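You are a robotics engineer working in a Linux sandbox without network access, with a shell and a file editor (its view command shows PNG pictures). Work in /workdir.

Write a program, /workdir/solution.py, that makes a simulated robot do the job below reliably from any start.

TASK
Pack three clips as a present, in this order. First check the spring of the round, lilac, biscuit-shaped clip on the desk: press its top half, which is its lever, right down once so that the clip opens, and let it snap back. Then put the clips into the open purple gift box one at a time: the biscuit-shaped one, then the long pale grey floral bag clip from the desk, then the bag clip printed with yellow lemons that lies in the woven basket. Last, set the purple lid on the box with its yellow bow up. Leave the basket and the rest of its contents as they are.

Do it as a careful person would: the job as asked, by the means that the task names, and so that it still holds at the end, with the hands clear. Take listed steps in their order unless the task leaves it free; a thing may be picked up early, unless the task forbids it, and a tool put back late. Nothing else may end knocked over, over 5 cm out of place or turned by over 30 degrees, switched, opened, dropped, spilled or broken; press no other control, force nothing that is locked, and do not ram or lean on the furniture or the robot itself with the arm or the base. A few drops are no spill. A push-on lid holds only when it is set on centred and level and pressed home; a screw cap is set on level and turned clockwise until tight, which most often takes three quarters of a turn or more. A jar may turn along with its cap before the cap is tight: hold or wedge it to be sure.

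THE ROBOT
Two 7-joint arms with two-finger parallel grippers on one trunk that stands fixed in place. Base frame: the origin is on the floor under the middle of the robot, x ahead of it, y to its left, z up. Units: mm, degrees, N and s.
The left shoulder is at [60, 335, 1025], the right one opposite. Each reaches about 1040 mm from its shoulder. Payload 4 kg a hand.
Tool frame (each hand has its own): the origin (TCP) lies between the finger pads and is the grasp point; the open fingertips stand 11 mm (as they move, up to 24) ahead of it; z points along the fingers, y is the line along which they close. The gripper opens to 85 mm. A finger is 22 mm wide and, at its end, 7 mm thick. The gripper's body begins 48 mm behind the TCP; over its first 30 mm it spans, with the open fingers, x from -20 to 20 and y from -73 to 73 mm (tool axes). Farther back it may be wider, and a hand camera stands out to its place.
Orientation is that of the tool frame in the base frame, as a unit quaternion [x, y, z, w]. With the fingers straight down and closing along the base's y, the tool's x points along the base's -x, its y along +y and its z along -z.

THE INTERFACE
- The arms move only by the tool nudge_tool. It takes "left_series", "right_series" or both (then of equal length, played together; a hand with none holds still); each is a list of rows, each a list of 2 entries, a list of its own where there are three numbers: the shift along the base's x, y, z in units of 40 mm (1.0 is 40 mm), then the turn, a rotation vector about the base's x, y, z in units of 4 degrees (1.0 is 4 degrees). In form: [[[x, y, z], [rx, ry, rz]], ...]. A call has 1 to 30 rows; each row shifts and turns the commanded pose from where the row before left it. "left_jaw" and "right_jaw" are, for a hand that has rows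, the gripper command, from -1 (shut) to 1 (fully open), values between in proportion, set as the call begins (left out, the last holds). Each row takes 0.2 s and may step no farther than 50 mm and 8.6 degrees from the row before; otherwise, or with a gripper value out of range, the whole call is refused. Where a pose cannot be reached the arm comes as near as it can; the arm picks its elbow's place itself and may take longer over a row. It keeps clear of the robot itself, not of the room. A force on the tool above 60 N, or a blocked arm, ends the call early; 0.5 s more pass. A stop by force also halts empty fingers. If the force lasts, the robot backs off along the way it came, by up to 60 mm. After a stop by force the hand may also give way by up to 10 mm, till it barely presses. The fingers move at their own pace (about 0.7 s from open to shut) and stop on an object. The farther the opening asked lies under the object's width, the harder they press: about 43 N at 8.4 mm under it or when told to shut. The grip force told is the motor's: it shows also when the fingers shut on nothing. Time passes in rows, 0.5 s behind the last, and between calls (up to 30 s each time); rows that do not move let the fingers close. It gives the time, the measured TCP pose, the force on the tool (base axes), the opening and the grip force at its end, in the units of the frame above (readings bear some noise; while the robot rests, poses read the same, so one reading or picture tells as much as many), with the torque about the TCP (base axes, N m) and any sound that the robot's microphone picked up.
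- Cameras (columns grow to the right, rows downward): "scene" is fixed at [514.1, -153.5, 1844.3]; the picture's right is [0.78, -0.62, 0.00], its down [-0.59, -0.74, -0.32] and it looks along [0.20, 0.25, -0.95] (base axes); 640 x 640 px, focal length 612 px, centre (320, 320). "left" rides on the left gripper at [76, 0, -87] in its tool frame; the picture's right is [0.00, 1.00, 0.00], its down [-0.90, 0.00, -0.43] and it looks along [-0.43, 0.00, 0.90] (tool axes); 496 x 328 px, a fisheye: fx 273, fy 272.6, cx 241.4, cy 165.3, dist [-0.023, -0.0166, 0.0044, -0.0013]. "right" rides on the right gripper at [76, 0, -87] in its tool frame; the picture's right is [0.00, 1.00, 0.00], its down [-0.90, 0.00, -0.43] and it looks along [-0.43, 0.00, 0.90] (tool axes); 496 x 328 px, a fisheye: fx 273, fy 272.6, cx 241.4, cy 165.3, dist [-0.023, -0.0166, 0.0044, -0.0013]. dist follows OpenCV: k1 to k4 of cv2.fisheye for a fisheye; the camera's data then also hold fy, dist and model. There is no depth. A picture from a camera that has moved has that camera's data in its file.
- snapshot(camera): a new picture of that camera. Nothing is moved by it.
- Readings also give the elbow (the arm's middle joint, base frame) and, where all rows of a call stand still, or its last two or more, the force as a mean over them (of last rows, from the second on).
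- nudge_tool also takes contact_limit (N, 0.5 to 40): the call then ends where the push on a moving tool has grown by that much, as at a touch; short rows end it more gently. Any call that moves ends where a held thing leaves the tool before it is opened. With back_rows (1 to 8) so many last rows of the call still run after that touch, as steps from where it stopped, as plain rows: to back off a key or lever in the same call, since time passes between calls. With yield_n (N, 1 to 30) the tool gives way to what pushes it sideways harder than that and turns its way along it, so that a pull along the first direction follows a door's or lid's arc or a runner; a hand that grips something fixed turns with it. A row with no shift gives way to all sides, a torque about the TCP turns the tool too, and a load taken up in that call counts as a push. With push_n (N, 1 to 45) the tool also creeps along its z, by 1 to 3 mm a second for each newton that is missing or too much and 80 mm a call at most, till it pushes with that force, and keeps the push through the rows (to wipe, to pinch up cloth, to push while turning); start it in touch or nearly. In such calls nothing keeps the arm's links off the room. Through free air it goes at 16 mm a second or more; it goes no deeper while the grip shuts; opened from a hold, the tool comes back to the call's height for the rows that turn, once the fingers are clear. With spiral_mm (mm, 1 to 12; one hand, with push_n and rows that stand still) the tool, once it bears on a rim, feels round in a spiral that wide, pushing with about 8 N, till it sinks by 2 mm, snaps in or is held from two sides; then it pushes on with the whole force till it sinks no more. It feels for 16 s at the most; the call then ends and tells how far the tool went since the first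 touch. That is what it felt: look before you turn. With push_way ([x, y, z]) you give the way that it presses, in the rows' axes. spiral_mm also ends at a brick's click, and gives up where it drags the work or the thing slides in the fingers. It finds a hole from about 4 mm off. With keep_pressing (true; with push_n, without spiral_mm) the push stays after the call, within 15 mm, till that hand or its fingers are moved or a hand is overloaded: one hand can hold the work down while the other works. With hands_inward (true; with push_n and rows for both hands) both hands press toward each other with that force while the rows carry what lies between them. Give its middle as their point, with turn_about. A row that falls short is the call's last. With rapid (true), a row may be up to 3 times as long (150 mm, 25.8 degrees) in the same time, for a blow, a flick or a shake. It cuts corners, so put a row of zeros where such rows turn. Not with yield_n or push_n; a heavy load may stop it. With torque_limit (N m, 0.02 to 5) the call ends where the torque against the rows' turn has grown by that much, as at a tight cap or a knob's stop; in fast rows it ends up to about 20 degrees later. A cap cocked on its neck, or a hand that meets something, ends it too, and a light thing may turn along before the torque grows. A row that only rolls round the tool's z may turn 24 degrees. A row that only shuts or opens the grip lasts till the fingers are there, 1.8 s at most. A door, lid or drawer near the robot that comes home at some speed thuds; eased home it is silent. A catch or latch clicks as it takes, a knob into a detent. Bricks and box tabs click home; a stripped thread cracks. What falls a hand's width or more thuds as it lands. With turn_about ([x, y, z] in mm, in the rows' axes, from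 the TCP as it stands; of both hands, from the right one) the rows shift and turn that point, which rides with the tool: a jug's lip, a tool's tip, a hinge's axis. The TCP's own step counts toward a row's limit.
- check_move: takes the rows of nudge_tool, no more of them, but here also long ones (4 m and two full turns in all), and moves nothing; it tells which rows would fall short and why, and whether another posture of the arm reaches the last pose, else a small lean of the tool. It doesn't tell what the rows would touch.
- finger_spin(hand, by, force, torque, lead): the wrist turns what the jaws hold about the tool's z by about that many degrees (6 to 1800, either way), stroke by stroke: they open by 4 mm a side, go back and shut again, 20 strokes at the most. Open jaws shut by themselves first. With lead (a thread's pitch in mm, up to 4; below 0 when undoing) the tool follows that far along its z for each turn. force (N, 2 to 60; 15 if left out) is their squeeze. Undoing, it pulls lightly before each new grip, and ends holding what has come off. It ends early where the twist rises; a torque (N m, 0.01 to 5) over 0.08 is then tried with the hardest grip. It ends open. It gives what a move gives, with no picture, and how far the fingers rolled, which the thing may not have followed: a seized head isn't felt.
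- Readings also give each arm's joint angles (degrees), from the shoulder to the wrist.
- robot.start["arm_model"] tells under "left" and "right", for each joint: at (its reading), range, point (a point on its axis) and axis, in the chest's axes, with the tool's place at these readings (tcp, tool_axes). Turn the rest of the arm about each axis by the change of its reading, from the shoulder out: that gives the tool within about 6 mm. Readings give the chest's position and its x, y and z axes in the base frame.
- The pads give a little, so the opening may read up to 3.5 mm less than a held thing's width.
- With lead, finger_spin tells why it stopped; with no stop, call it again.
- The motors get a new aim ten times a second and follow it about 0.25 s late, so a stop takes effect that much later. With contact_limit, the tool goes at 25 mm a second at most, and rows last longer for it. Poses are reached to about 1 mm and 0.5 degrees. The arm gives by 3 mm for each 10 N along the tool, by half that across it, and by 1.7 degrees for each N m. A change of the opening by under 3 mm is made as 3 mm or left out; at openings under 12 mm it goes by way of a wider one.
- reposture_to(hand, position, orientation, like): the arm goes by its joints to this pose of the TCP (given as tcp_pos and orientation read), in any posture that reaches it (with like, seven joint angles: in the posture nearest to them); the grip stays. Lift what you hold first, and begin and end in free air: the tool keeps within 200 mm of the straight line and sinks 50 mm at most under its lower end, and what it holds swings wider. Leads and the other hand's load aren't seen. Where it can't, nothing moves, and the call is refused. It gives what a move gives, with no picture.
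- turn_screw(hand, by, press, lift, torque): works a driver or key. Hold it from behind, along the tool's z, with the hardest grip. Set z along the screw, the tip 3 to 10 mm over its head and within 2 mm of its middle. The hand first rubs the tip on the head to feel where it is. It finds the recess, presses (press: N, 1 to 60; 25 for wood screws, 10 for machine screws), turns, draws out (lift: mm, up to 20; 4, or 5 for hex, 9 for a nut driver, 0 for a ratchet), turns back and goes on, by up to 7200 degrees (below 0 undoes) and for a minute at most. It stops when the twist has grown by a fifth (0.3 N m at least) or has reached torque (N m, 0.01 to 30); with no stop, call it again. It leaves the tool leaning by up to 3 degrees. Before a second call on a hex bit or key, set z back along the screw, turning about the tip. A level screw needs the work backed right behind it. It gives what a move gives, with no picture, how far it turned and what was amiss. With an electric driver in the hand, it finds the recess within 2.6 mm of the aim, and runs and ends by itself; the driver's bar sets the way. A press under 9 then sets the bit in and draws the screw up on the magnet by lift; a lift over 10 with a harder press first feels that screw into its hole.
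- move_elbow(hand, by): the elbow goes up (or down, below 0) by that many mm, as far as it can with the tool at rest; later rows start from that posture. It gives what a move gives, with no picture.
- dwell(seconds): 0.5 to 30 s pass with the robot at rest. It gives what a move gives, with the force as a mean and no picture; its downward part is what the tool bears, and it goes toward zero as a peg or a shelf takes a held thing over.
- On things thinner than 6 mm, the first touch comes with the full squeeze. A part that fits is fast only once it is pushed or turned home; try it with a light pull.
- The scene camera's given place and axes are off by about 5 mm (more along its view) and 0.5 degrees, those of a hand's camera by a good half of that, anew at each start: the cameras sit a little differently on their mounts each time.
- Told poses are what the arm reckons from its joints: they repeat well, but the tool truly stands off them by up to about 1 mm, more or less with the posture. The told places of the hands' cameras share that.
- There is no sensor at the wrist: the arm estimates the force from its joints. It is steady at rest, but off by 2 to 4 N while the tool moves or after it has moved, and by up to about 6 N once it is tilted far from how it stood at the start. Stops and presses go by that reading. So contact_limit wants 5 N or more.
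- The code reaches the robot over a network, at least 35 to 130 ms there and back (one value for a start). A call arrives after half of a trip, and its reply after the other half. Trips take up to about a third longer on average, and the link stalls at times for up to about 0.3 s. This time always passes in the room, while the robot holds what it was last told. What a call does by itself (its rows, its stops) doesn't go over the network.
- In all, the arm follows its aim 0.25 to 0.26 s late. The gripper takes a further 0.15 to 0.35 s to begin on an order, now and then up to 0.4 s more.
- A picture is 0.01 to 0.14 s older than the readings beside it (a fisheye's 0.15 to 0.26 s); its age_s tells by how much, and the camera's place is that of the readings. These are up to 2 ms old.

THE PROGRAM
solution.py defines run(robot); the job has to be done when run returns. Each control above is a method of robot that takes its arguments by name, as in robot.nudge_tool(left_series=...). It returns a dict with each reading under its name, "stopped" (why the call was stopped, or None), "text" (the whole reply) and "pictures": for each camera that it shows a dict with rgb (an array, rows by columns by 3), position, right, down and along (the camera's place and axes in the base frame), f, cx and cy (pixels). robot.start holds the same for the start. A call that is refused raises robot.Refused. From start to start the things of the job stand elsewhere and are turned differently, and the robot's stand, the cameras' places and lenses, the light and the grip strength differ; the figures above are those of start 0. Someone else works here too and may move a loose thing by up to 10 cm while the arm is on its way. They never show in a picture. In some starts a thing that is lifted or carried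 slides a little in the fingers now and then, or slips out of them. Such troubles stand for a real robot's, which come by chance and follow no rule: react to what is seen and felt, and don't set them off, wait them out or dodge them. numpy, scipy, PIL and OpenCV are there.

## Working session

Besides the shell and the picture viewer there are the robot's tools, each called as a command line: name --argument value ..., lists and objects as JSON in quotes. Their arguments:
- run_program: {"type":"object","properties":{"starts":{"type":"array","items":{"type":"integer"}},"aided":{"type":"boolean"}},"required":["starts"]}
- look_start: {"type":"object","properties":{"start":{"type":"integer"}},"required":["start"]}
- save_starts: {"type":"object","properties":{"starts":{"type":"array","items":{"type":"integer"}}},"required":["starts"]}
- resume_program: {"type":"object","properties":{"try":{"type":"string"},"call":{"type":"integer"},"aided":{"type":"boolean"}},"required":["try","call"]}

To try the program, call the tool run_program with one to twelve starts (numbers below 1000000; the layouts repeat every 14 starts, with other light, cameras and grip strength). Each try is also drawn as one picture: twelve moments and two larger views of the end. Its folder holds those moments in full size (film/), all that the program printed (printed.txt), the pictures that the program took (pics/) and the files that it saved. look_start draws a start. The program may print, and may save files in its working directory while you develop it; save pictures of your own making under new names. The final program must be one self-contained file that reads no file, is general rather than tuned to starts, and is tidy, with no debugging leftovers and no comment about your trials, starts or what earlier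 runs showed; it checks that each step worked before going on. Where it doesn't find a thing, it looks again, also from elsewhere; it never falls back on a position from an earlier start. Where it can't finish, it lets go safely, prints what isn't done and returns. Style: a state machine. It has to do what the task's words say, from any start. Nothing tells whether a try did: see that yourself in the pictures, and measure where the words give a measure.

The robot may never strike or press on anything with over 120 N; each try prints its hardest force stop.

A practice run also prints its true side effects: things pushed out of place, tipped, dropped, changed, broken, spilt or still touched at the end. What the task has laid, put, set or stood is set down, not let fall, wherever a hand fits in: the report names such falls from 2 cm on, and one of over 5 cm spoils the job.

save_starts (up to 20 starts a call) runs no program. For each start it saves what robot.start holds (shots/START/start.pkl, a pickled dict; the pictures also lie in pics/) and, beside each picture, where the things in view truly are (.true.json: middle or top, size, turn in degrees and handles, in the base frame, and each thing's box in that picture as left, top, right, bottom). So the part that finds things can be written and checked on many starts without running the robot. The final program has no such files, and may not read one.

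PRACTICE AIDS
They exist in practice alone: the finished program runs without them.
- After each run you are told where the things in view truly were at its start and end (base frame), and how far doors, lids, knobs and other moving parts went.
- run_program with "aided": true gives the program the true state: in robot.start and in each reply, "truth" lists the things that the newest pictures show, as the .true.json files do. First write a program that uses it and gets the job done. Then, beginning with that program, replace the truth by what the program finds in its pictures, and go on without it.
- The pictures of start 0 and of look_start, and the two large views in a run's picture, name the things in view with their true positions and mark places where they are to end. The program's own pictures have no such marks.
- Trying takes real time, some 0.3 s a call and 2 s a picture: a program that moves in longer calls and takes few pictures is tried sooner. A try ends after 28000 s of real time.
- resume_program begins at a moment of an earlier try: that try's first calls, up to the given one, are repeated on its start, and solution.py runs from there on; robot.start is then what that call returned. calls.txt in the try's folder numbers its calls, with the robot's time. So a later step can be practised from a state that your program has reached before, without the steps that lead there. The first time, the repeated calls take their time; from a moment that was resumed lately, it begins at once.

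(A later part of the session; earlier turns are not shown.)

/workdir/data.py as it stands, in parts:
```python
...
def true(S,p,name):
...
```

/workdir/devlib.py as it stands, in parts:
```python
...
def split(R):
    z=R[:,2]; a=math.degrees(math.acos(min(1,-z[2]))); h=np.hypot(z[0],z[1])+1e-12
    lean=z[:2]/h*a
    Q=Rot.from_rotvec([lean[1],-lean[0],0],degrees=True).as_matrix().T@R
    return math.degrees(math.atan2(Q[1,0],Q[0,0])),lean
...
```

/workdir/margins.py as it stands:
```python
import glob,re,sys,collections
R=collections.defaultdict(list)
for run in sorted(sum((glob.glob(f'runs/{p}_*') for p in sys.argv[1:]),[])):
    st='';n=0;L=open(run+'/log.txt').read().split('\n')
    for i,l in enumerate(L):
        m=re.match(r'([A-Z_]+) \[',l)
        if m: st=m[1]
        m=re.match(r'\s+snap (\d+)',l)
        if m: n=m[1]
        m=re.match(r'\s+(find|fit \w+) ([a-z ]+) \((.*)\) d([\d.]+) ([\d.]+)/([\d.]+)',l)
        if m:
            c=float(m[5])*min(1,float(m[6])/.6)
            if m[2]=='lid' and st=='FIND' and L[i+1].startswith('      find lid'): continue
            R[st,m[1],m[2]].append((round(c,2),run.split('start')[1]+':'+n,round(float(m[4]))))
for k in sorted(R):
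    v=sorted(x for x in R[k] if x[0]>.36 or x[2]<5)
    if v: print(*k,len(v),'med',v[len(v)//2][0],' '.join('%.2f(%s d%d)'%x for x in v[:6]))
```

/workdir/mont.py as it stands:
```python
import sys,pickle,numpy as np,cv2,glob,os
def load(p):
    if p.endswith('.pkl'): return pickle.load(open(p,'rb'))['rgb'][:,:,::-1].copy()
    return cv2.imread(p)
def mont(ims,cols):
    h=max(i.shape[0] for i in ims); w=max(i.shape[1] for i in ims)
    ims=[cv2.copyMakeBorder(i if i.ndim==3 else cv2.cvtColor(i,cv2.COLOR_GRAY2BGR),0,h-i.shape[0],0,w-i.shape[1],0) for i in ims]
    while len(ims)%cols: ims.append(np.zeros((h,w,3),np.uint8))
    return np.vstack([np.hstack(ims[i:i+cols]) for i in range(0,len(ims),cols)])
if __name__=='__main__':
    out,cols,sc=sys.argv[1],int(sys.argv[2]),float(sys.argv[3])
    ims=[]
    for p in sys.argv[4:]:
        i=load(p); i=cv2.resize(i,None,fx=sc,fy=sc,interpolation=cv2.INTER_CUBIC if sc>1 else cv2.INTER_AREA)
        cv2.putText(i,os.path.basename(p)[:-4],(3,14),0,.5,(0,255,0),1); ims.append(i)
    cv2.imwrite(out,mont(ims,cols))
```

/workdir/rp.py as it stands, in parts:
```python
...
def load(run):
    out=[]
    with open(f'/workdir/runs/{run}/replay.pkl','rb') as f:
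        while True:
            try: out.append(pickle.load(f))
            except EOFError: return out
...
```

View /workdir/tmp/rp.png

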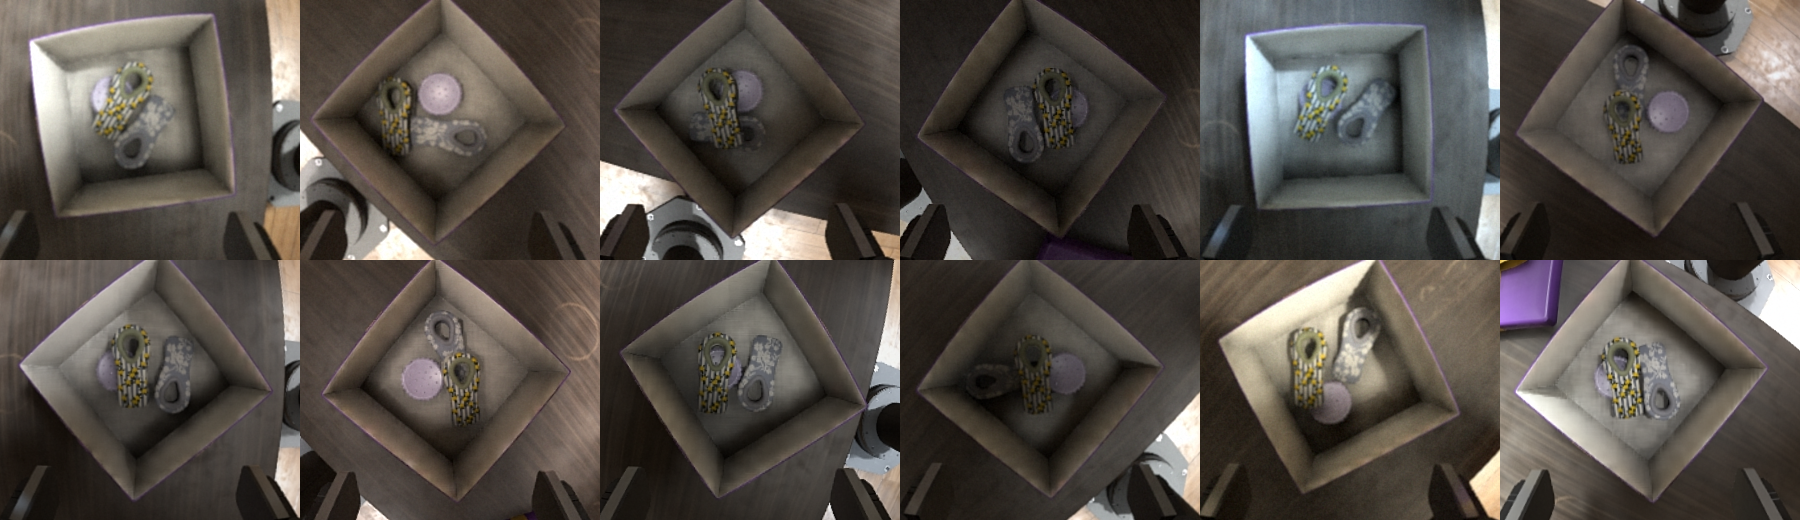

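```bash
cd /workdir && grep -E "^[A-Z]|gift box|snap" runs/020_start144/log.txt | cut -c1-110 | grep -B1 -E "gift box" | grep -v "^--" | awk '/snap/{printf "%s %s:",$2,$3;next}{print}' | head -26; grep -B3 -A3 "snap 3[23] " runs/020_start144/log.txt | cut -c1-130; cat t_cap2.py | head -50
```

```text
1 scene:{'basket': '(947.8 221.3 760.0 y0.5 t0.0)', 'lid': '(662.4 -254.9 760.0 y37.3 t0.0)', 'gift box': '(592.0 -17.
2 right:      find gift box (598.8 -5.2 760.0 y47.8 t0.0) d14.4 0.78/0.92
3 right:      find gift box (599.0 -5.0 760.0 y47.8 t0.0) d0.3 0.75/1.00
4 right:      find gift box (598.3 -4.4 760.0 y47.7 t0.0) d0.9 0.81/0.90
5 right:      find gift box (598.3 -4.5 760.0 y47.7 t0.0) d0.9 0.81/0.98
      fit calibrate gift box (598.6 -4.8 760.0 y47.7 t0.0) d0.4 0.79/1.00
6 left:      find gift box (598.5 -5.3 760.0 y47.9 t0.0) d0.4 0.91/0.98
7 left:      find gift box (598.0 -4.6 760.0 y47.7 t0.0) d0.6 0.94/0.82
8 left:      find gift box (597.3 -5.1 760.0 y47.7 t0.0) d1.3 0.90/1.00
      fit calibrate gift box (597.9 -5.4 760.0 y47.8 t0.0) d0.9 0.92/1.00
18 left:      find gift box (598.2 -5.2 759.9 y47.8 t0.1) d0.4 0.90/0.65
      fit box_has_stayed gift box (598.2 -5.2 759.9 y47.8 t0.1) d0.0 0.90/0.65
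19 left:      fit box_has_left gift box (598.5 -5.1 759.8 y47.5 t0.0) d0.7 0.52/0.43
20 left:      find gift box (597.9 -5.3 759.9 y47.8 t0.0) d0.1 0.90/0.96
24 right:      find gift box (598.0 -5.1 759.9 y47.9 t0.0) d0.2 0.84/0.70
      fit box_has_stayed gift box (598.0 -5.1 759.9 y47.9 t0.0) d0.0 0.84/0.70
25 right:      fit box_has_left gift box (597.8 -5.5 759.8 y47.5 t0.0) d0.3 0.63/0.28
26 right:      find gift box (598.5 -5.5 759.9 y47.7 t0.0) d0.7 0.77/0.97
30 left:      find gift box (599.0 -5.9 760.0 y47.7 t0.0) d0.6 0.96/0.55
      fit box_has_stayed gift box (599.0 -5.9 760.0 y47.7 t0.0) d0.0 0.96/0.55
31 left:      fit box_has_left gift box (598.0 -5.7 759.8 y48.2 t0.0) d0.5 0.57/0.42
32 left:      find gift box (597.1 -5.4 759.9 y47.7 t0.0) d1.4 0.92/0.96
34 right:      find gift box (599.0 -5.4 760.0 y47.7 t0.0) d1.9 0.74/0.95
38 right:      find gift box (600.6 -5.9 760.0 y47.8 t0.0) d1.7 0.74/0.64
      find gift box (597.8 -4.5 760.0 y47.8 t0.0) d1.5 0.57/0.99
      fit box_has_stayed gift box (599.1 -5.3 759.9 y47.9 t0.0) d1.6 0.62/1.00
    184.1 l n3 [620.2, -15.1, 914.6] h-81 l21 F[0.8, -0.3, -0.8] g41.6/0.2 q[77, 9, 42, 43]  
CHECK ['lemon clip']
    185.6 l n4 [585.3, 44.3, 937.0] h-75 l15 F[0.0, -0.7, 0.2] g85.2/0.0 q[75, -2, 58, 51]  
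    snap 32 left
      find gift box (597.1 -5.4 759.9 y47.7 t0.0) d1.4 0.92/0.96
      find lemon clip (622.8 1.9 768.9 y-81.2 t7.0) d1.3 0.49/1.00
Done: put the lemon clip in the box
FIND ['lid']
    189.1 l n11 [399.4, 418.5, 1030.2] h-0 l0 F[-0.1, -1.2, -0.9] g85.2/0.0 q[102, -1, 71, 16]  
    191.4 r n8 [611.4, -254.8, 926.3] h0 l15 F[0.6, 0.9, -1.3] g84.8/0.1 q[92, 5, 44, -13]  
    snap 33 right
      find lid (671.3 -245.3 760.4 y37.1 t0.0) d13.1 0.96/1.00
    193.8 r n7 [545.1, -4.7, 936.2] h0 l15 F[-0.8, 0.3, -2.2] g84.8/0.0 q[82, 11, 53, -44]  
    snap 34 right
from vlib import *
R={}
def rec(key,p,name,pose):
    T=p['truth'][KEY[name]]; c=pose.apply([0,0,26 if name==S.LID else 48])[0]-T['centre']
    h=S.split_lean(tool(p).axes)[0]
    R.setdefault((key,p['camera']),[]).append(np.r_[c,(c@S.turn_z(h))[:2],(c@S.turn_z(T['yaw']))[:2],S.wrap(pose.yaw-T['yaw'],90)])
for r in runs()[1:]:
    P=pics(r); M=calibrated(r)
    for p in P:
        tag=p['tag']; v=view(p,M)
        if tag in('box',) or tag.endswith('packed'): rec(tag if tag=='box' else 'packed',p,S.BOX,S.fit(S.BOX,true(S,p,S.BOX),[v]).pose)
        if tag in('lid','lidnear','liddown'): rec(tag,p,S.LID,S.fit(S.LID,true(S,p,S.LID),[v],reaches=(5,4,3,2,2)).pose)
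        if tag in('lidover','lidon','capped','lidheld'): rec(tag,p,S.LID,S.fit(S.LID,true(S,p,S.LID),[v],freedom=(6,6,4,3,3,6),reaches=(12,9,6,4,3,2,2)).pose)
print('base xyz | hand fwd,left | thing xy | yaw')
for k in sorted(R): A=np.array(R[k]); print(str(k).ljust(22),len(A),np.median(A,0),A.std(0))
```

```bash
cd /workdir && cat > t_be.py <<'E'
import re,glob,json,numpy as np
np.set_printoptions(precision=1,suppress=True,linewidth=200)
def truth(s):
    out=[]
    for d in glob.glob('shots/*'):
        if int(d.split('/')[1])%14==s%14:
            for t in json.load(open(glob.glob(d+'/pics/*scene*.true.json')[0]))['things']:
                if t['name']=='gift box': out.append(t['centre'][:2])
    return np.mean(out,0)
R=[]
for run in sorted(glob.glob('runs/013_*')+glob.glob('runs/014_*')+glob.glob('runs/020_*')+glob.glob('runs/01[89]_*')):
    s=int(run.split('start')[1]); L=open(run+'/log.txt').read().split('\n'); T=truth(s)
    E=[];st='';cam=''
    for l in L:
        m=re.match(r'([A-Z_]+) \[(.*)\]',l)
        if m: st=m[1]; th=m[2]
        m=re.match(r'\s+snap \d+ (\w+)',l)
        if m: cam=m[1]
        m=re.match(r'\s+(find|fit \w+) (gift box|lid) \((\S+) (\S+) ',l)
        if m: E.append((st,th,m[1],m[2],cam,np.array([float(m[3]),float(m[4])])-T))
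    try:
        a=[e for e in E if e[0]=='FIND' and 'lid' in e[1] and e[3]=='gift box'][0]
        c=[e for e in E if e[0]=='CAP' and e[2]=='fit box_has_stayed'][0]
        o=[e for e in E if e[0]=='CHECK' and e[3]=='gift box' and e[4]!=a[4]][-1]
    except IndexError: continue
    if np.linalg.norm(a[5])>4: continue
    n=sum('caught' in l for l in L)
    R.append([a[5],c[5],o[5]]); print(s,a[4],a[5],c[5],o[5],n or '')
R=np.array(R)
for k,w in {'look':[1,0,0],'two':[0,1,0],'other':[0,0,1],'look+other':[.5,0,.5],'look+two':[.5,.5,0],'all':[1/3]*3}.items():
    e=np.einsum('nij,i->nj',R,w); print(k,e.mean(0).round(2).tolist(),e.std(0).round(2).tolist(),np.linalg.norm(e,axis=1).max().round(2))
E
python t_be.py
```

```text
104 right [ 0.5 -0.5] [0.4 0. ] [ 0.1 -2.1] 
106 right [-1.7  0. ] [-1.  -0.5] [-1.3 -0.8] 
107 right [ 1.1 -0.1] [ 1.2 -1.7] [ 0.2 -0.6] 
110 right [-0.7 -0.8] [ 0.  -0.5] [-0.6 -0.6] 
116 right [ 1.  -0.6] [ 1.  -0.3] [ 0.8 -0.8] 
117 right [ 0.6 -0.9] [ 0.8 -0.3] [ 0.  -0.9] 
118 right [ 0.4 -0.7] [ 0.5 -1.4] [-0.3 -1.1] 
119 right [ 0.3 -2. ] [-0.4 -2.4] [0.4 0.9] 
120 right [ 0.5 -0.1] [1.2 0.1] [-0.4 -0.5] 
121 right [-0.3  0. ] [0.5 0. ] [-0.7 -0.6] 
122 right [0.8 0.3] [ 1.  -2.2] [ 1.  -0.9] 
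124 right [ 1.5 -0.9] [ 2.2 -0.3] [-0.7 -0.4] 
125 right [ 0.1 -0.3] [ 0.6 -1.3] [ 0.5 -0.7] 
126 right [ 0.8 -0.4] [ 1.4 -0.1] [ 1.6 -0.2] 
127 right [0.2 0.2] [1.1 1.1] [1.7 1.8] 
129 right [-1.1 -0.9] [-0.8  0.7] [ 0.6 -0.7] 
130 right [ 0.3 -0.8] [ 0.6 -0.2] [-0.7 -0.6] 
131 right [-0.8  0.1] [-1.1  1.1] [-0.1 -0.1] 
132 right [ 0.8 -0.3] [ 0.7 -0.4] [0.8 0.2] 
133 right [ 0.5 -0.8] [ 0.5 -1.4] [-0.2  0.1] 
134 right [ 0.7 -0.4] [ 1.5 -0.2] [-0.6  0.7] 
135 right [1.1 0.1] [0.1 0.6] [ 0.2 -0.9] 1
201 right [0.4 0.6] [0.9 0.2] [-0.1  0.2] 
202 right [ 0.8 -2.7] [ 0.9 -2.4] [ 2. -1.] 
203 right [ 0.3 -0.5] [ 0.3 -1. ] [ 0.7 -1. ] 
205 right [-1.5  0.5] [-0.9  0.3] [-1.6  1.1] 
200 right [-1.3 -2.3] [-1.1 -1.2] [-3.3 -1.5] 
207 right [ 0.5 -0.7] [0.8 0.2] [ 0.7 -1. ] 
208 right [-1.4  0.2] [0.  0.4] [-1.1  0.6] 
209 right [-0.2  1.1] [-0.2  0.9] [ 0.6 -0.4] 
210 right [-0.2 -0.1] [0.5 0.1] [-0.2 -0.3] 
136 right [-0.3 -0.3] [ 0.  -1.3] [-0.2 -1. ] 
137 right [ 1.3 -1. ] [ 0.7 -0.4] [-0.7 -0.5] 
138 right [0.3 0.2] [1.  0.8] [-0.5  0. ] 
140 right [-0.1  0.6] [ 0.2 -0.1] [0.1 1. ] 
141 right [-0.2 -0.1] [0.6 0.6] [0.2 0.3] 
142 right [1.7 0. ] [1.6 1.2] [0.4 1. ] 
143 right [ 0.  -0.2] [ 0.6 -0.5] [0.4 0.9] 
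144 right [ 2.  -0.4] [ 2.1 -0.3] [ 0.1 -0.4] 5
145 right [-0.3 -1.4] [ 0.8 -1. ] [-0.5 -0.8] 
146 right [-0.3 -1.5] [ 0.  -0.5] [1.8 0.4] 
147 right [ 0.3 -0.6] [ 0.1 -2. ] [-0.6 -0.3] 
look [0.2, -0.44] [0.84, 0.75] 2.82
two [0.5, -0.37] [0.77, 0.94] 2.56
other [0.01, -0.27] [0.95, 0.79] 3.62
look+other [0.11, -0.36] [0.75, 0.62] 2.98
look+two [0.35, -0.4] [0.77, 0.75] 2.69
all [0.24, -0.36] [0.7, 0.64] 2.53
```

```bash
cd /workdir && python margins.py 020 2>&1 | tail -30 | cut -c1-200
```

```text
CALIBRATE find gift box 88 med 0.84 0.72(147:3 d4) 0.75(139:3 d1) 0.75(144:3 d0) 0.76(138:8 d3) 0.76(139:7 d2) 0.77(139:2 d6)
CALIBRATE fit calibrate gift box 24 med 0.85 0.77(147:5 d4) 0.79(141:8 d1) 0.79(144:5 d0) 0.81(136:8 d1) 0.81(138:5 d5) 0.81(138:8 d0)
CAP find gift box 34 med 0.58 0.42(147:38 d3) 0.53(137:38 d2) 0.54(141:38 d2) 0.55(138:38 d3) 0.55(139:46 d2) 0.55(147:38 d3)
CAP fit box_has_stayed gift box 17 med 0.62 0.51(147:38 d2) 0.55(137:38 d2) 0.55(139:46 d2) 0.55(141:38 d2) 0.59(138:38 d1) 0.61(145:38 d1)
CAP fit cap lid 17 med 0.89 0.82(147:39 d2) 0.85(144:42 d2) 0.85(144:45 d0) 0.85(144:48 d0) 0.86(139:47 d1) 0.86(146:39 d1)
CHECK find biscuit clip 12 med 0.66 0.54(137:20 d1) 0.63(145:20 d2) 0.64(138:20 d3) 0.64(140:19 d1) 0.64(142:20 d1) 0.64(143:26 d0)
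CHECK find gift box 36 med 0.85 0.77(138:20 d0) 0.77(144:26 d1) 0.78(136:20 d0) 0.78(138:32 d1) 0.78(140:19 d0) 0.80(139:30 d1)
CHECK find grey floral clip 12 med 0.57 0.38(137:26 d2) 0.40(144:26 d2) 0.49(140:25 d1) 0.50(139:30 d2) 0.53(147:26 d1) 0.56(145:26 d2)
CHECK find lemon clip 12 med 0.51 0.43(136:32 d3) 0.46(142:35 d4) 0.49(144:32 d1) 0.49(145:32 d2) 0.50(140:31 d5) 0.50(143:38 d3)
FIND find biscuit clip 52 med 0.92 0.63(143:10 d0) 0.65(140:10 d0) 0.67(138:10 d1) 0.69(147:10 d0) 0.70(139:14 d1) 0.72(137:10 d1)
FIND find gift box 16 med 0.87 0.74(144:34 d2) 0.78(138:34 d1) 0.79(147:34 d1) 0.80(141:34 d0) 0.82(139:38 d1) 0.84(139:42 d0)
FIND find grey floral clip 13 med 0.88 0.72(141:21 d10) 0.80(147:21 d14) 0.81(142:24 d1) 0.83(143:27 d9) 0.84(139:25 d4) 0.84(140:20 d8)
FIND find lemon clip 12 med 0.68 0.59(136:27 d18) 0.64(140:26 d15) 0.65(137:27 d6) 0.65(146:27 d3) 0.67(138:27 d6) 0.67(142:30 d15)
FIND find lid 28 med 0.95 0.92(142:40 d24) 0.94(141:33 d5) 0.94(142:36 d14) 0.94(142:44 d58) 0.94(142:45 d0) 0.94(144:55 d1)
FIND fit measure_basket basket 12 med 0.46 0.20(145:15 d2) 0.37(147:27 d16) 0.40(143:33 d13) 0.40(146:27 d6) 0.41(136:27 d12) 0.43(137:27 d11)
FIND fit recognise lid 2 med 0.96 0.94(139:41 d0) 0.96(139:37 d0)
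PICK find biscuit clip 24 med 0.92 0.84(141:17 d0) 0.86(144:17 d0) 0.87(142:17 d1) 0.90(136:17 d1) 0.90(145:17 d0) 0.91(139:20 d0)
PICK find grey floral clip 26 med 0.77 0.54(147:23 d1) 0.56(144:23 d0) 0.66(138:23 d1) 0.66(141:23 d1) 0.68(140:22 d1) 0.69(137:23 d1)
PICK find lemon clip 24 med 0.67 0.61(140:27 d1) 0.62(140:28 d1) 0.63(136:28 d1) 0.63(136:29 d1) 0.63(146:29 d0) 0.64(137:28 d0)
PICK find lid 32 med 0.91 0.80(146:35 d1) 0.81(145:36 d1) 0.84(137:35 d1) 0.84(141:36 d0) 0.85(138:36 d3) 0.85(142:42 d1)
PRESS find biscuit clip 26 med 0.88 0.10(143:13 d1) 0.68(146:13 d0) 0.68(147:13 d1) 0.69(137:13 d1) 0.72(138:13 d1) 0.72(141:13 d0)
STOW find gift box 36 med 0.84 0.52(146:24 d2) 0.61(141:24 d0) 0.73(143:30 d2) 0.73(146:30 d4) 0.74(136:30 d2) 0.76(137:18 d1)
STOW fit box_has_left gift box 35 med 0.41 0.23(143:25 d2) 0.29(137:25 d2) 0.29(144:25 d0) 0.30(142:28 d1) 0.31(137:19 d1) 0.32(138:25 d1)
STOW fit box_has_stayed gift box 36 med 0.84 0.52(146:24 d0) 0.61(141:24 d0) 0.73(143:30 d0) 0.73(146:30 d0) 0.74(136:30 d0) 0.76(137:18 d0)
```

run_program --starts '[148,149,150,151,152,153,154,155,156,157,158,159]'

```text
start 148: the program ran to its end; ended at 238 s after 127 calls; force stops 0; side effects: none; picture: runs/021_start148/film.png
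truly, at the start (base frame, mm): biscuit clip lever middle [557.0, 115.0, 770.0], turned to -0.0 degrees (shut 0.0, open 16.0); biscuit shaped clip middle [557.0, 116.0, 764.0], turned 171.0 degrees; gift box middle [541.0, -23.0, 808.0], turned 166.0 degrees; grey floral bag clip middle [804.0, -186.0, 765.0], turned -142.0 degrees; lemon print bag clip middle [830.0, 283.0, 775.0], turned -69.0 degrees; box lid middle [731.0, -527.0, 786.0], turned 102.0 degrees
truly, at the end (base frame, mm): biscuit clip lever middle [562.0, -10.0, 774.0], turned to -0.0 degrees (shut 0.0, open 16.0); gift box middle [541.0, -23.0, 808.0], turned 166.0 degrees; grey floral bag clip middle [508.0, -42.0, 769.0], turned 122.0 degrees; box lid middle [542.0, -23.0, 857.0], turned 165.0 degrees
truly, parts that move: biscuit clip lever turns from 0 (shut) to 16 (open) degrees: -0 at the start, -0 to 16 on the way, -0 at the end; grey floral bag clip lever turns from 0 (shut) to 20 (open) degrees: -0 at the start, -0 to -0 on the way, -0 at the end; lemon print bag clip lever turns from 0 (shut) to 20 (open) degrees: -0 at the start, -0 to -0 on the way, -0 at the end; correction tape supply reel turns from 0 (shut) to 360 (open) degrees: -0 at the start, -0 to -0 on the way, 0 at the end; label maker power key slides from 0 (shut) to 2 (open) mm: -0 at the start, -0 to -0 on the way, -0 at the end; label maker print key slides from 0 (shut) to 2 (open) mm: -0 at the start, -0 to -0 on the way, -0 at the end; label maker space key slides from 0 (shut) to 2 (open) mm: -0 at the start, -0 to -0 on the way, -0 at the end; label maker delete key slides from 0 (shut) to 2 (open) mm: -0 at the start, -0 to -0 on the way, -0 at the end
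 steps done: 5

start 149: the program ran to its end; ended at 261 s after 142 calls; force stops 0; side effects: none; picture: runs/021_start149/film.png
truly, at the start (base frame, mm): biscuit clip lever middle [569.0, 25.0, 770.0], turned to -0.0 degrees (shut 0.0, open 16.0); gift box middle [546.0, -128.0, 808.0], turned -16.0 degrees; grey floral bag clip middle [830.0, -219.0, 765.0], turned 71.0 degrees; lemon print bag clip middle [830.0, 233.0, 775.0], turned -69.0 degrees; box lid middle [731.0, -503.0, 786.0], turned -142.0 degrees
truly, at the end (base frame, mm): biscuit clip lever middle [554.0, -125.0, 774.0], turned to -0.0 degrees (shut 0.0, open 16.0); gift box middle [546.0, -128.0, 808.0], turned -15.0 degrees; grey floral bag clip middle [512.0, -133.0, 769.0], turned -164.0 degrees; box lid middle [546.0, -128.0, 857.0], turned -15.0 degrees; grey floral bag clip lever middle [511.0, -130.0, 776.0], turned to -0.0 degrees (shut 0.0, open 20.0); lemon print bag clip lever middle [557.0, -115.0, 790.0], turned to -0.0 degrees (shut 0.0, open 20.0)
truly, parts that move: biscuit clip lever turns from 0 (shut) to 16 (open) degrees: -0 at the start, -0 to 16 on the way, -0 at the end; grey floral bag clip lever turns from 0 (shut) to 20 (open) degrees: -0 at the start, -0 to -0 on the way, -0 at the end; lemon print bag clip lever turns from 0 (shut) to 20 (open) degrees: -0 at the start, -0 to -0 on the way, -0 at the end; label maker power key slides from 0 (shut) to 2 (open) mm: -0 at the start, -0 to -0 on the way, -0 at the end; label maker print key slides from 0 (shut) to 2 (open) mm: -0 at the start, -0 to -0 on the way, -0 at the end; label maker space key slides from 0 (shut) to 2 (open) mm: -0 at the start, -0 to -0 on the way, -0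 at the end; label maker delete key slides from 0 (shut) to 2 (open) mm: -0 at the start, -0 to -0 on the way, -0 at the end; label maker letter Z key slides from 0 (shut) to 2 (open) mm: -0 at the start, -0 to -0 on the way, -0 at the end
Setback in PRESS: the biscuit clip has been moved
Setback in STOW: what the left hand held has slipped out steps done: 5

start 150: the program ran to its end; ended at 225 s after 130 calls; force stops 0; side effects: none; picture: runs/021_start150/film.png
truly, at the start (base frame, mm): biscuit clip lever middle [715.0, 64.0, 770.0], turned to -0.0 degrees (shut 0.0, open 16.0); gift box middle [661.0, -145.0, 808.0], turned 97.0 degrees; grey floral bag clip middle [803.0, -176.0, 765.0], turned -60.0 degrees; lemon print bag clip middle [880.0, 283.0, 775.0], turned -69.0 degrees; box lid middle [635.0, -462.0, 786.0], turned 49.0 degrees
truly, at the end (base frame, mm): biscuit clip lever middle [681.0, -159.0, 774.0], turned to -0.0 degrees (shut 0.0, open 16.0); gift box middle [661.0, -145.0, 808.0], turned 97.0 degrees; lemon print bag clip middle [645.0, -172.0, 777.0], turned 143.0 degrees; box lid middle [661.0, -145.0, 857.0], turned 7.0 degrees; lemon print bag clip lever middle [645.0, -170.0, 784.0], turned to -0.0 degrees (shut 0.0, open 20.0)
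truly, parts that move: biscuit clip lever turns from 0 (shut) to 16 (open) degrees: -0 at the start, -0 to 16 on the way, -0 at the end; grey floral bag clip lever turns from 0 (shut) to 20 (open) degrees: -0 at the start, -0 to -0 on the way, -0 at the end; top right drawer cabinet drawer slides from 0 (shut) to 315 (open) mm: 0 at the start, 0 to 0 on the way, 0 at the end; label maker power key slides from 0 (shut) to 2 (open) mm: -0 at the start, -0 to -0 on the way, -0 at the end; label maker print key slides from 0 (shut) to 2 (open) mm: -0 at the start, -0 to -0 on the way, -0 at the end; label maker space key slides from 0 (shut) to 2 (open) mm: -0 at the start, -0 to -0 on the way, -0 at the end; label maker delete key slides from 0 (shut) to 2 (open) mm: -0 at the start, -0 to -0 on the way, -0 at the end; embosser lever turns from -22 (shut) to 2 (open) degrees: -22 at the start, -22 to -22 on the way, -22 at the end
 steps done: 5

start 151: the program ran to its end; ended at 249 s after 140 calls; force stops 0; side effects: none; picture: runs/021_start151/film.png
truly, at the start (base frame, mm): biscuit clip lever middle [685.0, 73.0, 770.0], turned to -0.0 degrees (shut 0.0, open 16.0); biscuit shaped clip middle [686.0, 73.0, 764.0], turned 104.0 degrees; gift box middle [578.0, -40.0, 808.0], turned 89.0 degrees; grey floral bag clip middle [762.0, -146.0, 765.0], turned -160.0 degrees; lemon print bag clip middle [830.0, 283.0, 775.0], turned -69.0 degrees; box lid middle [759.0, -377.0, 786.0], turned 11.0 degrees
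truly, at the end (base frame, mm): biscuit clip lever middle [595.0, -23.0, 774.0], turned to -0.0 degrees (shut 0.0, open 16.0); gift box middle [579.0, -40.0, 808.0], turned 89.0 degrees; lemon print bag clip middle [599.0, -14.0, 781.0], turned -129.0 degrees; box lid middle [579.0, -41.0, 857.0], turned -2.0 degrees
truly, parts that move: biscuit clip lever turns from 0 (shut) to 16 (open) degrees: -0 at the start, -0 to 16 on the way, -0 at the end; grey floral bag clip lever turns from 0 (shut) to 20 (open) degrees: -0 at the start, -0 to -0 on the way, -0 at the end; lemon print bag clip lever turns from 0 (shut) to 20 (open) degrees: -0 at the start, -0 to -0 on the way, -0 at the end; label maker power key slides from 0 (shut) to 2 (open) mm: -0 at the start, -0 to -0 on the way, -0 at the end; label maker print key slides from 0 (shut) to 2 (open) mm: -0 at the start, -0 to -0 on the way, -0 at the end; label maker space key slides from 0 (shut) to 2 (open) mm: -0 at the start, -0 to -0 on the way, -0 at the end; label maker letter Z key slides from 0 (shut) to 2 (open) mm: -0 at the start, -0 to -0 on the way, -0 at the end; label maker letter X key slides from 0 (shut) to 2 (open) mm: -0 at the start, -0 to -0 on the way, -0 at the end
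Setback in PICK: the grey floral clip is no longer where it was steps done: 5

start 152: the program ran to its end; ended at 227 s after 129 calls; force stops 0; side effects: none; picture: runs/021_start152/film.png
truly, at the start (base frame, mm): biscuit clip lever middle [733.0, -20.0, 770.0], turned to -0.0 degrees (shut 0.0, open 16.0); biscuit shaped clip middle [734.0, -19.0, 764.0], turned 128.0 degrees; gift box middle [600.0, -64.0, 808.0], turned -123.0 degrees; grey floral bag clip middle [785.0, -194.0, 765.0], turned 64.0 degrees; lemon print bag clip middle [880.0, 283.0, 775.0], turned -69.0 degrees; box lid middle [766.0, -425.0, 786.0], turned 160.0 degrees
truly, at the end (base frame, mm): biscuit clip lever middle [624.0, -59.0, 774.0], turned to -0.0 degrees (shut 0.0, open 16.0); gift box middle [601.0, -64.0, 808.0], turned -124.0 degrees; lemon print bag clip middle [627.0, -59.0, 782.0], turned -160.0 degrees; box lid middle [601.0, -64.0, 857.0], turned -124.0 degrees
truly, parts that move: biscuit clip lever turns from 0 (shut) to 16 (open) degrees: -0 at the start, -0 to 16 on the way, -0 at the end; grey floral bag clip lever turns from 0 (shut) to 20 (open) degrees: -0 at the start, -0 to -0 on the way, -0 at the end; lemon print bag clip lever turns from 0 (shut) to 20 (open) degrees: -0 at the start, -0 to -0 on the way, -0 at the end; label maker power key slides from 0 (shut) to 2 (open) mm: -0 at the start, -0 to -0 on the way, -0 at the end; label maker print key slides from 0 (shut) to 2 (open) mm: -0 at the start, -0 to -0 on the way, -0 at the end; label maker space key slides from 0 (shut) to 2 (open) mm: -0 at the start, -0 to -0 on the way, -0 at the end; label maker delete key slides from 0 (shut) to 2 (open) mm: -0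 at the start, -0 to -0 on the way, -0 at the end; label maker letter C key slides from 0 (shut) to 2 (open) mm: -0 at the start, -0 to -0 on the way, -0 at the end
 steps done: 5

start 153: the program ran to its end; ended at 256 s after 139 calls; force stops 0; side effects: none; picture: runs/021_start153/film.png
truly, at the start (base frame, mm): biscuit clip lever middle [480.0, 102.0, 770.0], turned to -0.0 degrees (shut 0.0, open 16.0); biscuit shaped clip middle [480.0, 103.0, 764.0], turned 166.0 degrees; gift box middle [504.0, -31.0, 808.0], turned -65.0 degrees; grey floral bag clip middle [735.0, -217.0, 765.0], turned 38.0 degrees; lemon print bag clip middle [780.0, 233.0, 775.0], turned -69.0 degrees; box lid middle [500.0, -275.0, 786.0], turned 39.0 degrees
truly, at the end (base frame, mm): biscuit clip lever middle [526.0, -40.0, 774.0], turned to -0.0 degrees (shut 0.0, open 16.0); gift box middle [504.0, -31.0, 808.0], turned -65.0 degrees; box lid middle [504.0, -32.0, 857.0], turned 24.0 degrees; floral pocket mirror middle [741.0, 355.0, 765.0], turned -130.0 degrees
truly, parts that move: biscuit clip lever turns from 0 (shut) to 16 (open) degrees: -0 at the start, -0 to 16 on the way, -0 at the end; grey floral bag clip lever turns from 0 (shut) to 20 (open) degrees: -0 at the start, -0 to -0 on the way, -0 at the end; lemon print bag clip lever turns from 0 (shut) to 20 (open) degrees: -0 at the start, -0 to -0 on the way, -0 at the end; correction tape supply reel turns from 0 (shut) to 360 (open) degrees: -0 at the start, -0 to -0 on the way, -0 at the end; label maker power key slides from 0 (shut) to 2 (open) mm: -0 at the start, -0 to -0 on the way, -0 at the end; label maker print key slides from 0 (shut) to 2 (open) mm: -0 at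 the start, -0 to -0 on the way, -0 at the end; label maker space key slides from 0 (shut) to 2 (open) mm: -0 at the start, -0 to -0 on the way, -0 at the end; label maker delete key slides from 0 (shut) to 2 (open) mm: -0 at the start, -0 to -0 on the way, -0 at the end
Setback in PICK: the grey floral clip has been moved steps done: 5

start 154: the program ran to its end; ended at 271 s after 155 calls; force stops 0; side effects: none; picture: runs/021_start154/film.png
truly, at the start (base frame, mm): biscuit clip lever middle [608.0, 132.0, 770.0], turned to -0.0 degrees (shut 0.0, open 16.0); biscuit shaped clip middle [609.0, 132.0, 764.0], turned 114.0 degrees; gift box middle [681.0, -85.0, 808.0], turned 3.0 degrees; grey floral bag clip middle [889.0, -149.0, 765.0], turned 102.0 degrees; lemon print bag clip middle [880.0, 333.0, 775.0], turned -69.0 degrees; box lid middle [667.0, -306.0, 786.0], turned -77.0 degrees
truly, at the end (base frame, mm): biscuit clip lever middle [608.0, -48.0, 774.0], turned to -0.0 degrees (shut 0.0, open 16.0); gift box middle [593.0, -66.0, 808.0], turned 3.0 degrees; box lid middle [594.0, -66.0, 857.0], turned -178.0 degrees
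truly, parts that move: biscuit clip lever turns from 0 (shut) to 16 (open) degrees: -0 at the start, -0 to 16 on the way, -0 at the end; grey floral bag clip lever turns from 0 (shut) to 20 (open) degrees: -0 at the start, -0 to -0 on the way, -0 at the end; label maker power key slides from 0 (shut) to 2 (open) mm: -0 at the start, -0 to -0 on the way, -0 at the end; top right drawer cabinet drawer slides from 0 (shut) to 315 (open) mm: 0 at the start, 0 to 0 on the way, 0 at the end; label maker print key slides from 0 (shut) to 2 (open) mm: -0 at the start, -0 to -0 on the way, -0 at the end; label maker space key slides from 0 (shut) to 2 (open) mm: -0 at the start, -0 to -0 on the way, -0 at the end; lemon print bag clip lever turns from 0 (shut) to 20 (open) degrees: -0 at the start, -0 to -0 on the way, -0 at the end; correction tape supply reel turns from 0 (shut) to 360 (open) degrees: -0 at the start, -0 to -0 on the way, 0 at the end
Setback in CALIBRATE: the gift box has been moved
Setback in PICK: what the right hand held has slipped out steps done: 5

start 155: the program ran to its end; ended at 219 s after 123 calls; force stops 0; side effects: none; picture: runs/021_start155/film.png
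truly, at the start (base frame, mm): biscuit clip lever middle [618.0, 125.0, 770.0], turned to -0.0 degrees (shut 0.0, open 16.0); biscuit shaped clip middle [617.0, 125.0, 764.0], turned -51.0 degrees; gift box middle [495.0, 35.0, 808.0], turned -7.0 degrees; grey floral bag clip middle [776.0, -86.0, 765.0], turned -163.0 degrees; lemon print bag clip middle [780.0, 333.0, 775.0], turned -69.0 degrees; box lid middle [571.0, -292.0, 786.0], turned -166.0 degrees
truly, at the end (base frame, mm): biscuit clip lever middle [476.0, 19.0, 774.0], turned to -0.0 degrees (shut 0.0, open 16.0); gift box middle [495.0, 36.0, 808.0], turned -8.0 degrees; grey floral bag clip middle [515.0, 50.0, 778.0], turned -51.0 degrees; box lid middle [495.0, 37.0, 857.0], turned 172.0 degrees; floral pocket mirror middle [741.0, 455.0, 765.0], turned -130.0 degrees
truly, parts that move: biscuit clip lever turns from 0 (shut) to 16 (open) degrees: -0 at the start, -0 to 16 on the way, -0 at the end; grey floral bag clip lever turns from 0 (shut) to 20 (open) degrees: -0 at the start, -0 to -0 on the way, -0 at the end; lemon print bag clip lever turns from 0 (shut) to 20 (open) degrees: -0 at the start, -0 to -0 on the way, -0 at the end; label maker power key slides from 0 (shut) to 2 (open) mm: -0 at the start, -0 to -0 on the way, -0 at the end; label maker space key slides from 0 (shut) to 2 (open) mm: -0 at the start, -0 to -0 on the way, -0 at the end; label maker print key slides from 0 (shut) to 2 (open) mm: -0 at the start, -0 to -0 on the way, -0 at the end; label maker letter C key slides from 0 (shut) to 2 (open) mm: -0 at the start, -0 to -0 on the way, -0 at the end; label maker letter V key slides from 0 (shut) to 2 (open) mm: -0 at the start, -0 to -0 on the way, -0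 at the end
 steps done: 5

start 156: the program ran to its end; ended at 230 s after 126 calls; force stops 0; side effects: none; picture: runs/021_start156/film.png
truly, at the start (base frame, mm): biscuit clip lever middle [714.0, 95.0, 770.0], turned to -0.0 degrees (shut 0.0, open 16.0); biscuit shaped clip middle [715.0, 95.0, 764.0], turned 87.0 degrees; gift box middle [668.0, -56.0, 808.0], turned 39.0 degrees; grey floral bag clip middle [810.0, -78.0, 765.0], turned -167.0 degrees; lemon print bag clip middle [880.0, 333.0, 775.0], turned -69.0 degrees; box lid middle [787.0, -449.0, 786.0], turned -14.0 degrees
truly, at the end (base frame, mm): biscuit clip lever middle [691.0, -59.0, 774.0], turned to -0.0 degrees (shut 0.0, open 16.0); gift box middle [668.0, -56.0, 808.0], turned 39.0 degrees; lemon print bag clip middle [673.0, -19.0, 769.0], turned -80.0 degrees; box lid middle [669.0, -56.0, 857.0], turned 39.0 degrees
truly, parts that move: biscuit clip lever turns from 0 (shut) to 16 (open) degrees: -0 at the start, -0 to 16 on the way, -0 at the end; grey floral bag clip lever turns from 0 (shut) to 20 (open) degrees: -0 at the start, -0 to -0 on the way, -0 at the end; label maker power key slides from 0 (shut) to 2 (open) mm: -0 at the start, -0 to -0 on the way, -0 at the end; top right drawer cabinet drawer slides from 0 (shut) to 315 (open) mm: 0 at the start, 0 to 0 on the way, 0 at the end; label maker print key slides from 0 (shut) to 2 (open) mm: -0 at the start, -0 to -0 on the way, -0 at the end; label maker space key slides from 0 (shut) to 2 (open) mm: -0 at the start, -0 to -0 on the way, -0 at the end; label maker delete key slides from 0 (shut) to 2 (open) mm: -0 at the start, -0 to -0 on the way, -0 at the end; label maker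 letter V key slides from 0 (shut) to 2 (open) mm: -0 at the start, -0 to -0 on the way, -0 at the end
 steps done: 5

start 157: the program ran to its end; ended at 259 s after 138 calls; force stops 0; side effects: none; picture: runs/021_start157/film.png
truly, at the start (base frame, mm): biscuit clip lever middle [487.0, 104.0, 770.0], turned to -0.0 degrees (shut 0.0, open 16.0); biscuit shaped clip middle [487.0, 103.0, 764.0], turned 28.0 degrees; gift box middle [574.0, -87.0, 808.0], turned 5.0 degrees; grey floral bag clip middle [742.0, -177.0, 765.0], turned -124.0 degrees; lemon print bag clip middle [780.0, 233.0, 775.0], turned -69.0 degrees; box lid middle [487.0, -324.0, 786.0], turned -30.0 degrees
truly, at the end (base frame, mm): biscuit clip lever middle [591.0, -103.0, 774.0], turned to -0.0 degrees (shut 0.0, open 16.0); gift box middle [574.0, -87.0, 808.0], turned 5.0 degrees; box lid middle [574.0, -87.0, 857.0], turned 5.0 degrees; floral pocket mirror middle [741.0, 355.0, 765.0], turned -130.0 degrees; lemon print bag clip lever middle [593.0, -93.0, 788.0], turned to -0.0 degrees (shut 0.0, open 20.0)
truly, parts that move: biscuit clip lever turns from 0 (shut) to 16 (open) degrees: -0 at the start, -0 to 16 on the way, -0 at the end; grey floral bag clip lever turns from 0 (shut) to 20 (open) degrees: -0 at the start, -0 to -0 on the way, -0 at the end; label maker power key slides from 0 (shut) to 2 (open) mm: -0 at the start, -0 to -0 on the way, -0 at the end; lemon print bag clip lever turns from 0 (shut) to 20 (open) degrees: -0 at the start, -0 to -0 on the way, -0 at the end; correction tape supply reel turns from 0 (shut) to 360 (open) degrees: -0 at the start, -0 to -0 on the way, -0 at the end; label maker print key slides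 from 0 (shut) to 2 (open) mm: -0 at the start, -0 to -0 on the way, -0 at the end; label maker space key slides from 0 (shut) to 2 (open) mm: -0 at the start, -0 to -0 on the way, -0 at the end; label maker delete key slides from 0 (shut) to 2 (open) mm: -0 at the start, -0 to -0 on the way, -0 at the end
Setback in PRESS: the biscuit clip is no longer where it was steps done: 5

start 158: the program ran to its end; ended at 252 s after 138 calls; force stops 0; side effects: none; picture: runs/021_start158/film.png
truly, at the start (base frame, mm): biscuit clip lever middle [641.0, 159.0, 770.0], turned to -0.0 degrees (shut 0.0, open 16.0); biscuit shaped clip middle [640.0, 159.0, 764.0], turned -45.0 degrees; gift box middle [597.0, -5.0, 808.0], turned 138.0 degrees; grey floral bag clip middle [763.0, -39.0, 765.0], turned 111.0 degrees; lemon print bag clip middle [830.0, 283.0, 775.0], turned -69.0 degrees; box lid middle [670.0, -245.0, 786.0], turned -143.0 degrees
truly, at the end (base frame, mm): biscuit clip lever middle [599.0, -31.0, 774.0], turned to -0.0 degrees (shut 0.0, open 16.0); gift box middle [598.0, -5.0, 808.0], turned 137.0 degrees; lemon print bag clip middle [639.0, -1.0, 776.0], turned -169.0 degrees; box lid middle [598.0, -6.0, 857.0], turned -133.0 degrees
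truly, parts that move: biscuit clip lever turns from 0 (shut) to 16 (open) degrees: -0 at the start, -0 to 16 on the way, -0 at the end; grey floral bag clip lever turns from 0 (shut) to 20 (open) degrees: -0 at the start, -0 to -0 on the way, -0 at the end; lemon print bag clip lever turns from 0 (shut) to 20 (open) degrees: -0 at the start, -0 to -0 on the way, -0 at the end; correction tape supply reel turns from 0 (shut) to 360 (open) degrees: -0 at the start, -0 to -0 on the way, -0 at the end; label maker power key slides from 0 (shut) to 2 (open) mm: -0 at the start, -0 to -0 on the way, -0 at the end; correction tape takeup reel turns from 0 (shut) to 360 (open) degrees: -0 at the start, -0 to -0 on the way, -0 at the end; label maker print key slides from 0 (shut) to 2 (open) mm: -0 at the start, -0 to -0 on the way, -0 at the end; label maker delete key slides from 0 (shut) to 2 (open) mm: -0 at the start, -0 to -0 on the way, -0 at the end
Setback in PICK: what the right hand held has slipped out steps done: 5

start 159: the program ran to its end; ended at 238 s after 126 calls; force stops 0; side effects: none; picture: runs/021_start159/film.png
truly, at the start (base frame, mm): biscuit clip lever middle [683.0, 171.0, 770.0], turned to -0.0 degrees (shut 0.0, open 16.0); biscuit shaped clip middle [682.0, 172.0, 764.0], turned -137.0 degrees; gift box middle [602.0, -22.0, 808.0], turned -84.0 degrees; grey floral bag clip middle [738.0, -80.0, 765.0], turned -62.0 degrees; box lid middle [770.0, -263.0, 786.0], turned 170.0 degrees; grey floral bag clip lever middle [735.0, -81.0, 772.0], turned to -0.0 degrees (shut 0.0, open 20.0)
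truly, at the end (base frame, mm): biscuit clip lever middle [615.0, -4.0, 774.0], turned to -0.0 degrees (shut 0.0, open 16.0); gift box middle [602.0, -22.0, 808.0], turned -84.0 degrees; box lid middle [603.0, -22.0, 857.0], turned -174.0 degrees
truly, parts that move: biscuit clip lever turns from 0 (shut) to 16 (open) degrees: -0 at the start, -0 to 16 on the way, -0 at the end; grey floral bag clip lever turns from 0 (shut) to 20 (open) degrees: -0 at the start, -0 to -0 on the way, -0 at the end; lemon print bag clip lever turns from 0 (shut) to 20 (open) degrees: -0 at the start, -0 to -0 on the way, -0 at the end; label maker power key slides from 0 (shut) to 2 (open) mm: -0 at the start, -0 to -0 on the way, -0 at the end; correction tape supply reel turns from 0 (shut) to 360 (open) degrees: -0 at the start, -0 to -0 on the way, 0 at the end; label maker print key slides from 0 (shut) to 2 (open) mm: -0 at the start, -0 to -0 on the way, -0 at the end; label maker space key slides from 0 (shut) to 2 (open) mm: -0 at the start, -0 to -0 on the way, -0 at the end; label maker letter Z key slides from 0 (shut) to 2 (open) mm: -0 at the start, -0 to -0 on the way, -0 at the end
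 steps done: 5
```

```bash
cd /workdir && python lastbox.py 021; cat lastbox.py; grep -B14 -A14 "Setback in STOW" runs/021_start149/log.txt | cut -c1-170; ls runs/021_start149 runs/021_start149/pics | head -20
```

```text
import sys,re,glob,cv2,rp
from mont import mont
ims=[]
for run in sorted(glob.glob(f'runs/{sys.argv[1]}_*')):
    L=open(run+'/log.txt').read(); k=L.find('Done: put the lemon')
    if k<0: continue
    n=int(re.findall(r'snap (\d+)',L[:k])[-1]); r=run.split('/')[-1]
    ims.append(rp.img(rp.snaps(r)[n],r[9:],1)[:260,100:400])
cv2.imwrite('tmp/rp.png',mont(ims,6))
    103.5 l n22 [627.8, -22.9, 914.5] h39 l5 F[-0.9, 0.2, 0.0] g54.0/0.1 q[33, -13, 90, -65]  
    snap 21 left
      find biscuit clip (625.4 -22.7 759.9 y-141.3 t0.0) d1.3 0.91/1.00
    108.3 l n4 [626.5, -21.4, 815.6] h38 l5 F[-0.2, 0.5, 2.3] g54.0/0.2 q[44, -15, 76, -62] CL 
    snap 22 left
      find biscuit clip (626.1 -22.9 760.0 y-141.3 t0.0) d0.8 0.72/1.00
    109.4 l n2 [627.3, -21.7, 815.2] h39 l5 F[-1.0, -0.4, 1.0] g54.0/0.1 q[44, -15, 76, -63]  
    110.3 l n2 [627.2, -21.6, 815.3] h38 l5 F[-2.2, -0.8, 0.8] g54.0/0.0 q[44, -15, 75, -62]  
    112.3 l n2 [627.3, -22.2, 784.6] h39 l5 F[-0.8, 0.0, -0.1] g54.0/0.1 q[45, -15, 73, -62] CL 
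    114.7 l n6 [627.5, -22.1, 786.2] h39 l5 F[-0.4, 0.1, -0.1] g41.1/16.7 q[45, -15, 73, -62]  
    115.8 l n2 [627.3, -22.3, 814.4] h39 l5 F[-1.1, -1.3, -1.4] g41.1/16.9 q[44, -15, 76, -63]  
    117.2 l n4 [627.0, -22.7, 915.1] h39 l5 F[-2.0, -0.9, -1.9] g41.1/16.9 q[34, -14, 90, -65]  
STOW ['biscuit clip']
    122.8 l n25 [549.8, -125.8, 923.7] h-151 l5 F[-0.5, 0.7, -1.1] g31.8/0.0 q[39, 19, 84, 100]  ['stopped in row 25 (left hand): the held thing left the tool; the comman
Setback in STOW: what the left hand held has slipped out
RECOVER ['biscuit clip']
CHECK ['biscuit clip']
    124.4 l n5 [582.9, -91.8, 937.1] h-135 l15 F[-3.3, -2.2, -1.2] g85.1/0.0 q[25, 6, 95, 96]  
    snap 23 left
      find gift box (545.8 -128.5 760.0 y74.5 t0.0) d0.4 0.82/0.95
      find biscuit clip (552.2 -125.5 758.3 y28.9 t0.0) d1.0 0.55/1.00
Done: put the biscuit clip in the box
FIND ['grey floral clip']
    128.8 l n18 [398.1, 418.9, 1029.8] h-0 l0 F[-1.5, -1.1, -1.5] g85.1/0.0 q[102, -1, 71, 17]  
    131.8 r n12 [780.0, -215.1, 897.2] h0 l15 F[1.4, -0.8, -1.4] g85.1/0.1 q[48, 4, 62, -12]  
    snap 24 right
      find grey floral clip (830.9 -219.5 760.1 y161.7 t0.0) d3.8 0.82/1.00
PICK ['grey floral clip']
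      grasp right [ 808.1 -212.   787.2] rel -180 lean [ -0. -15.   0.] gap 44.0 cost 0.7
runs/021_start149:
calls.txt
film
film.png
log.txt
pics
printed.txt
replay.pkl
solution.py

runs/021_start149/pics:
000_left.json
000_left.png
000_right.json
000_right.png
000_scene.json
000_scene.png
003_scene.json
003_scene.png
006_right.json
```

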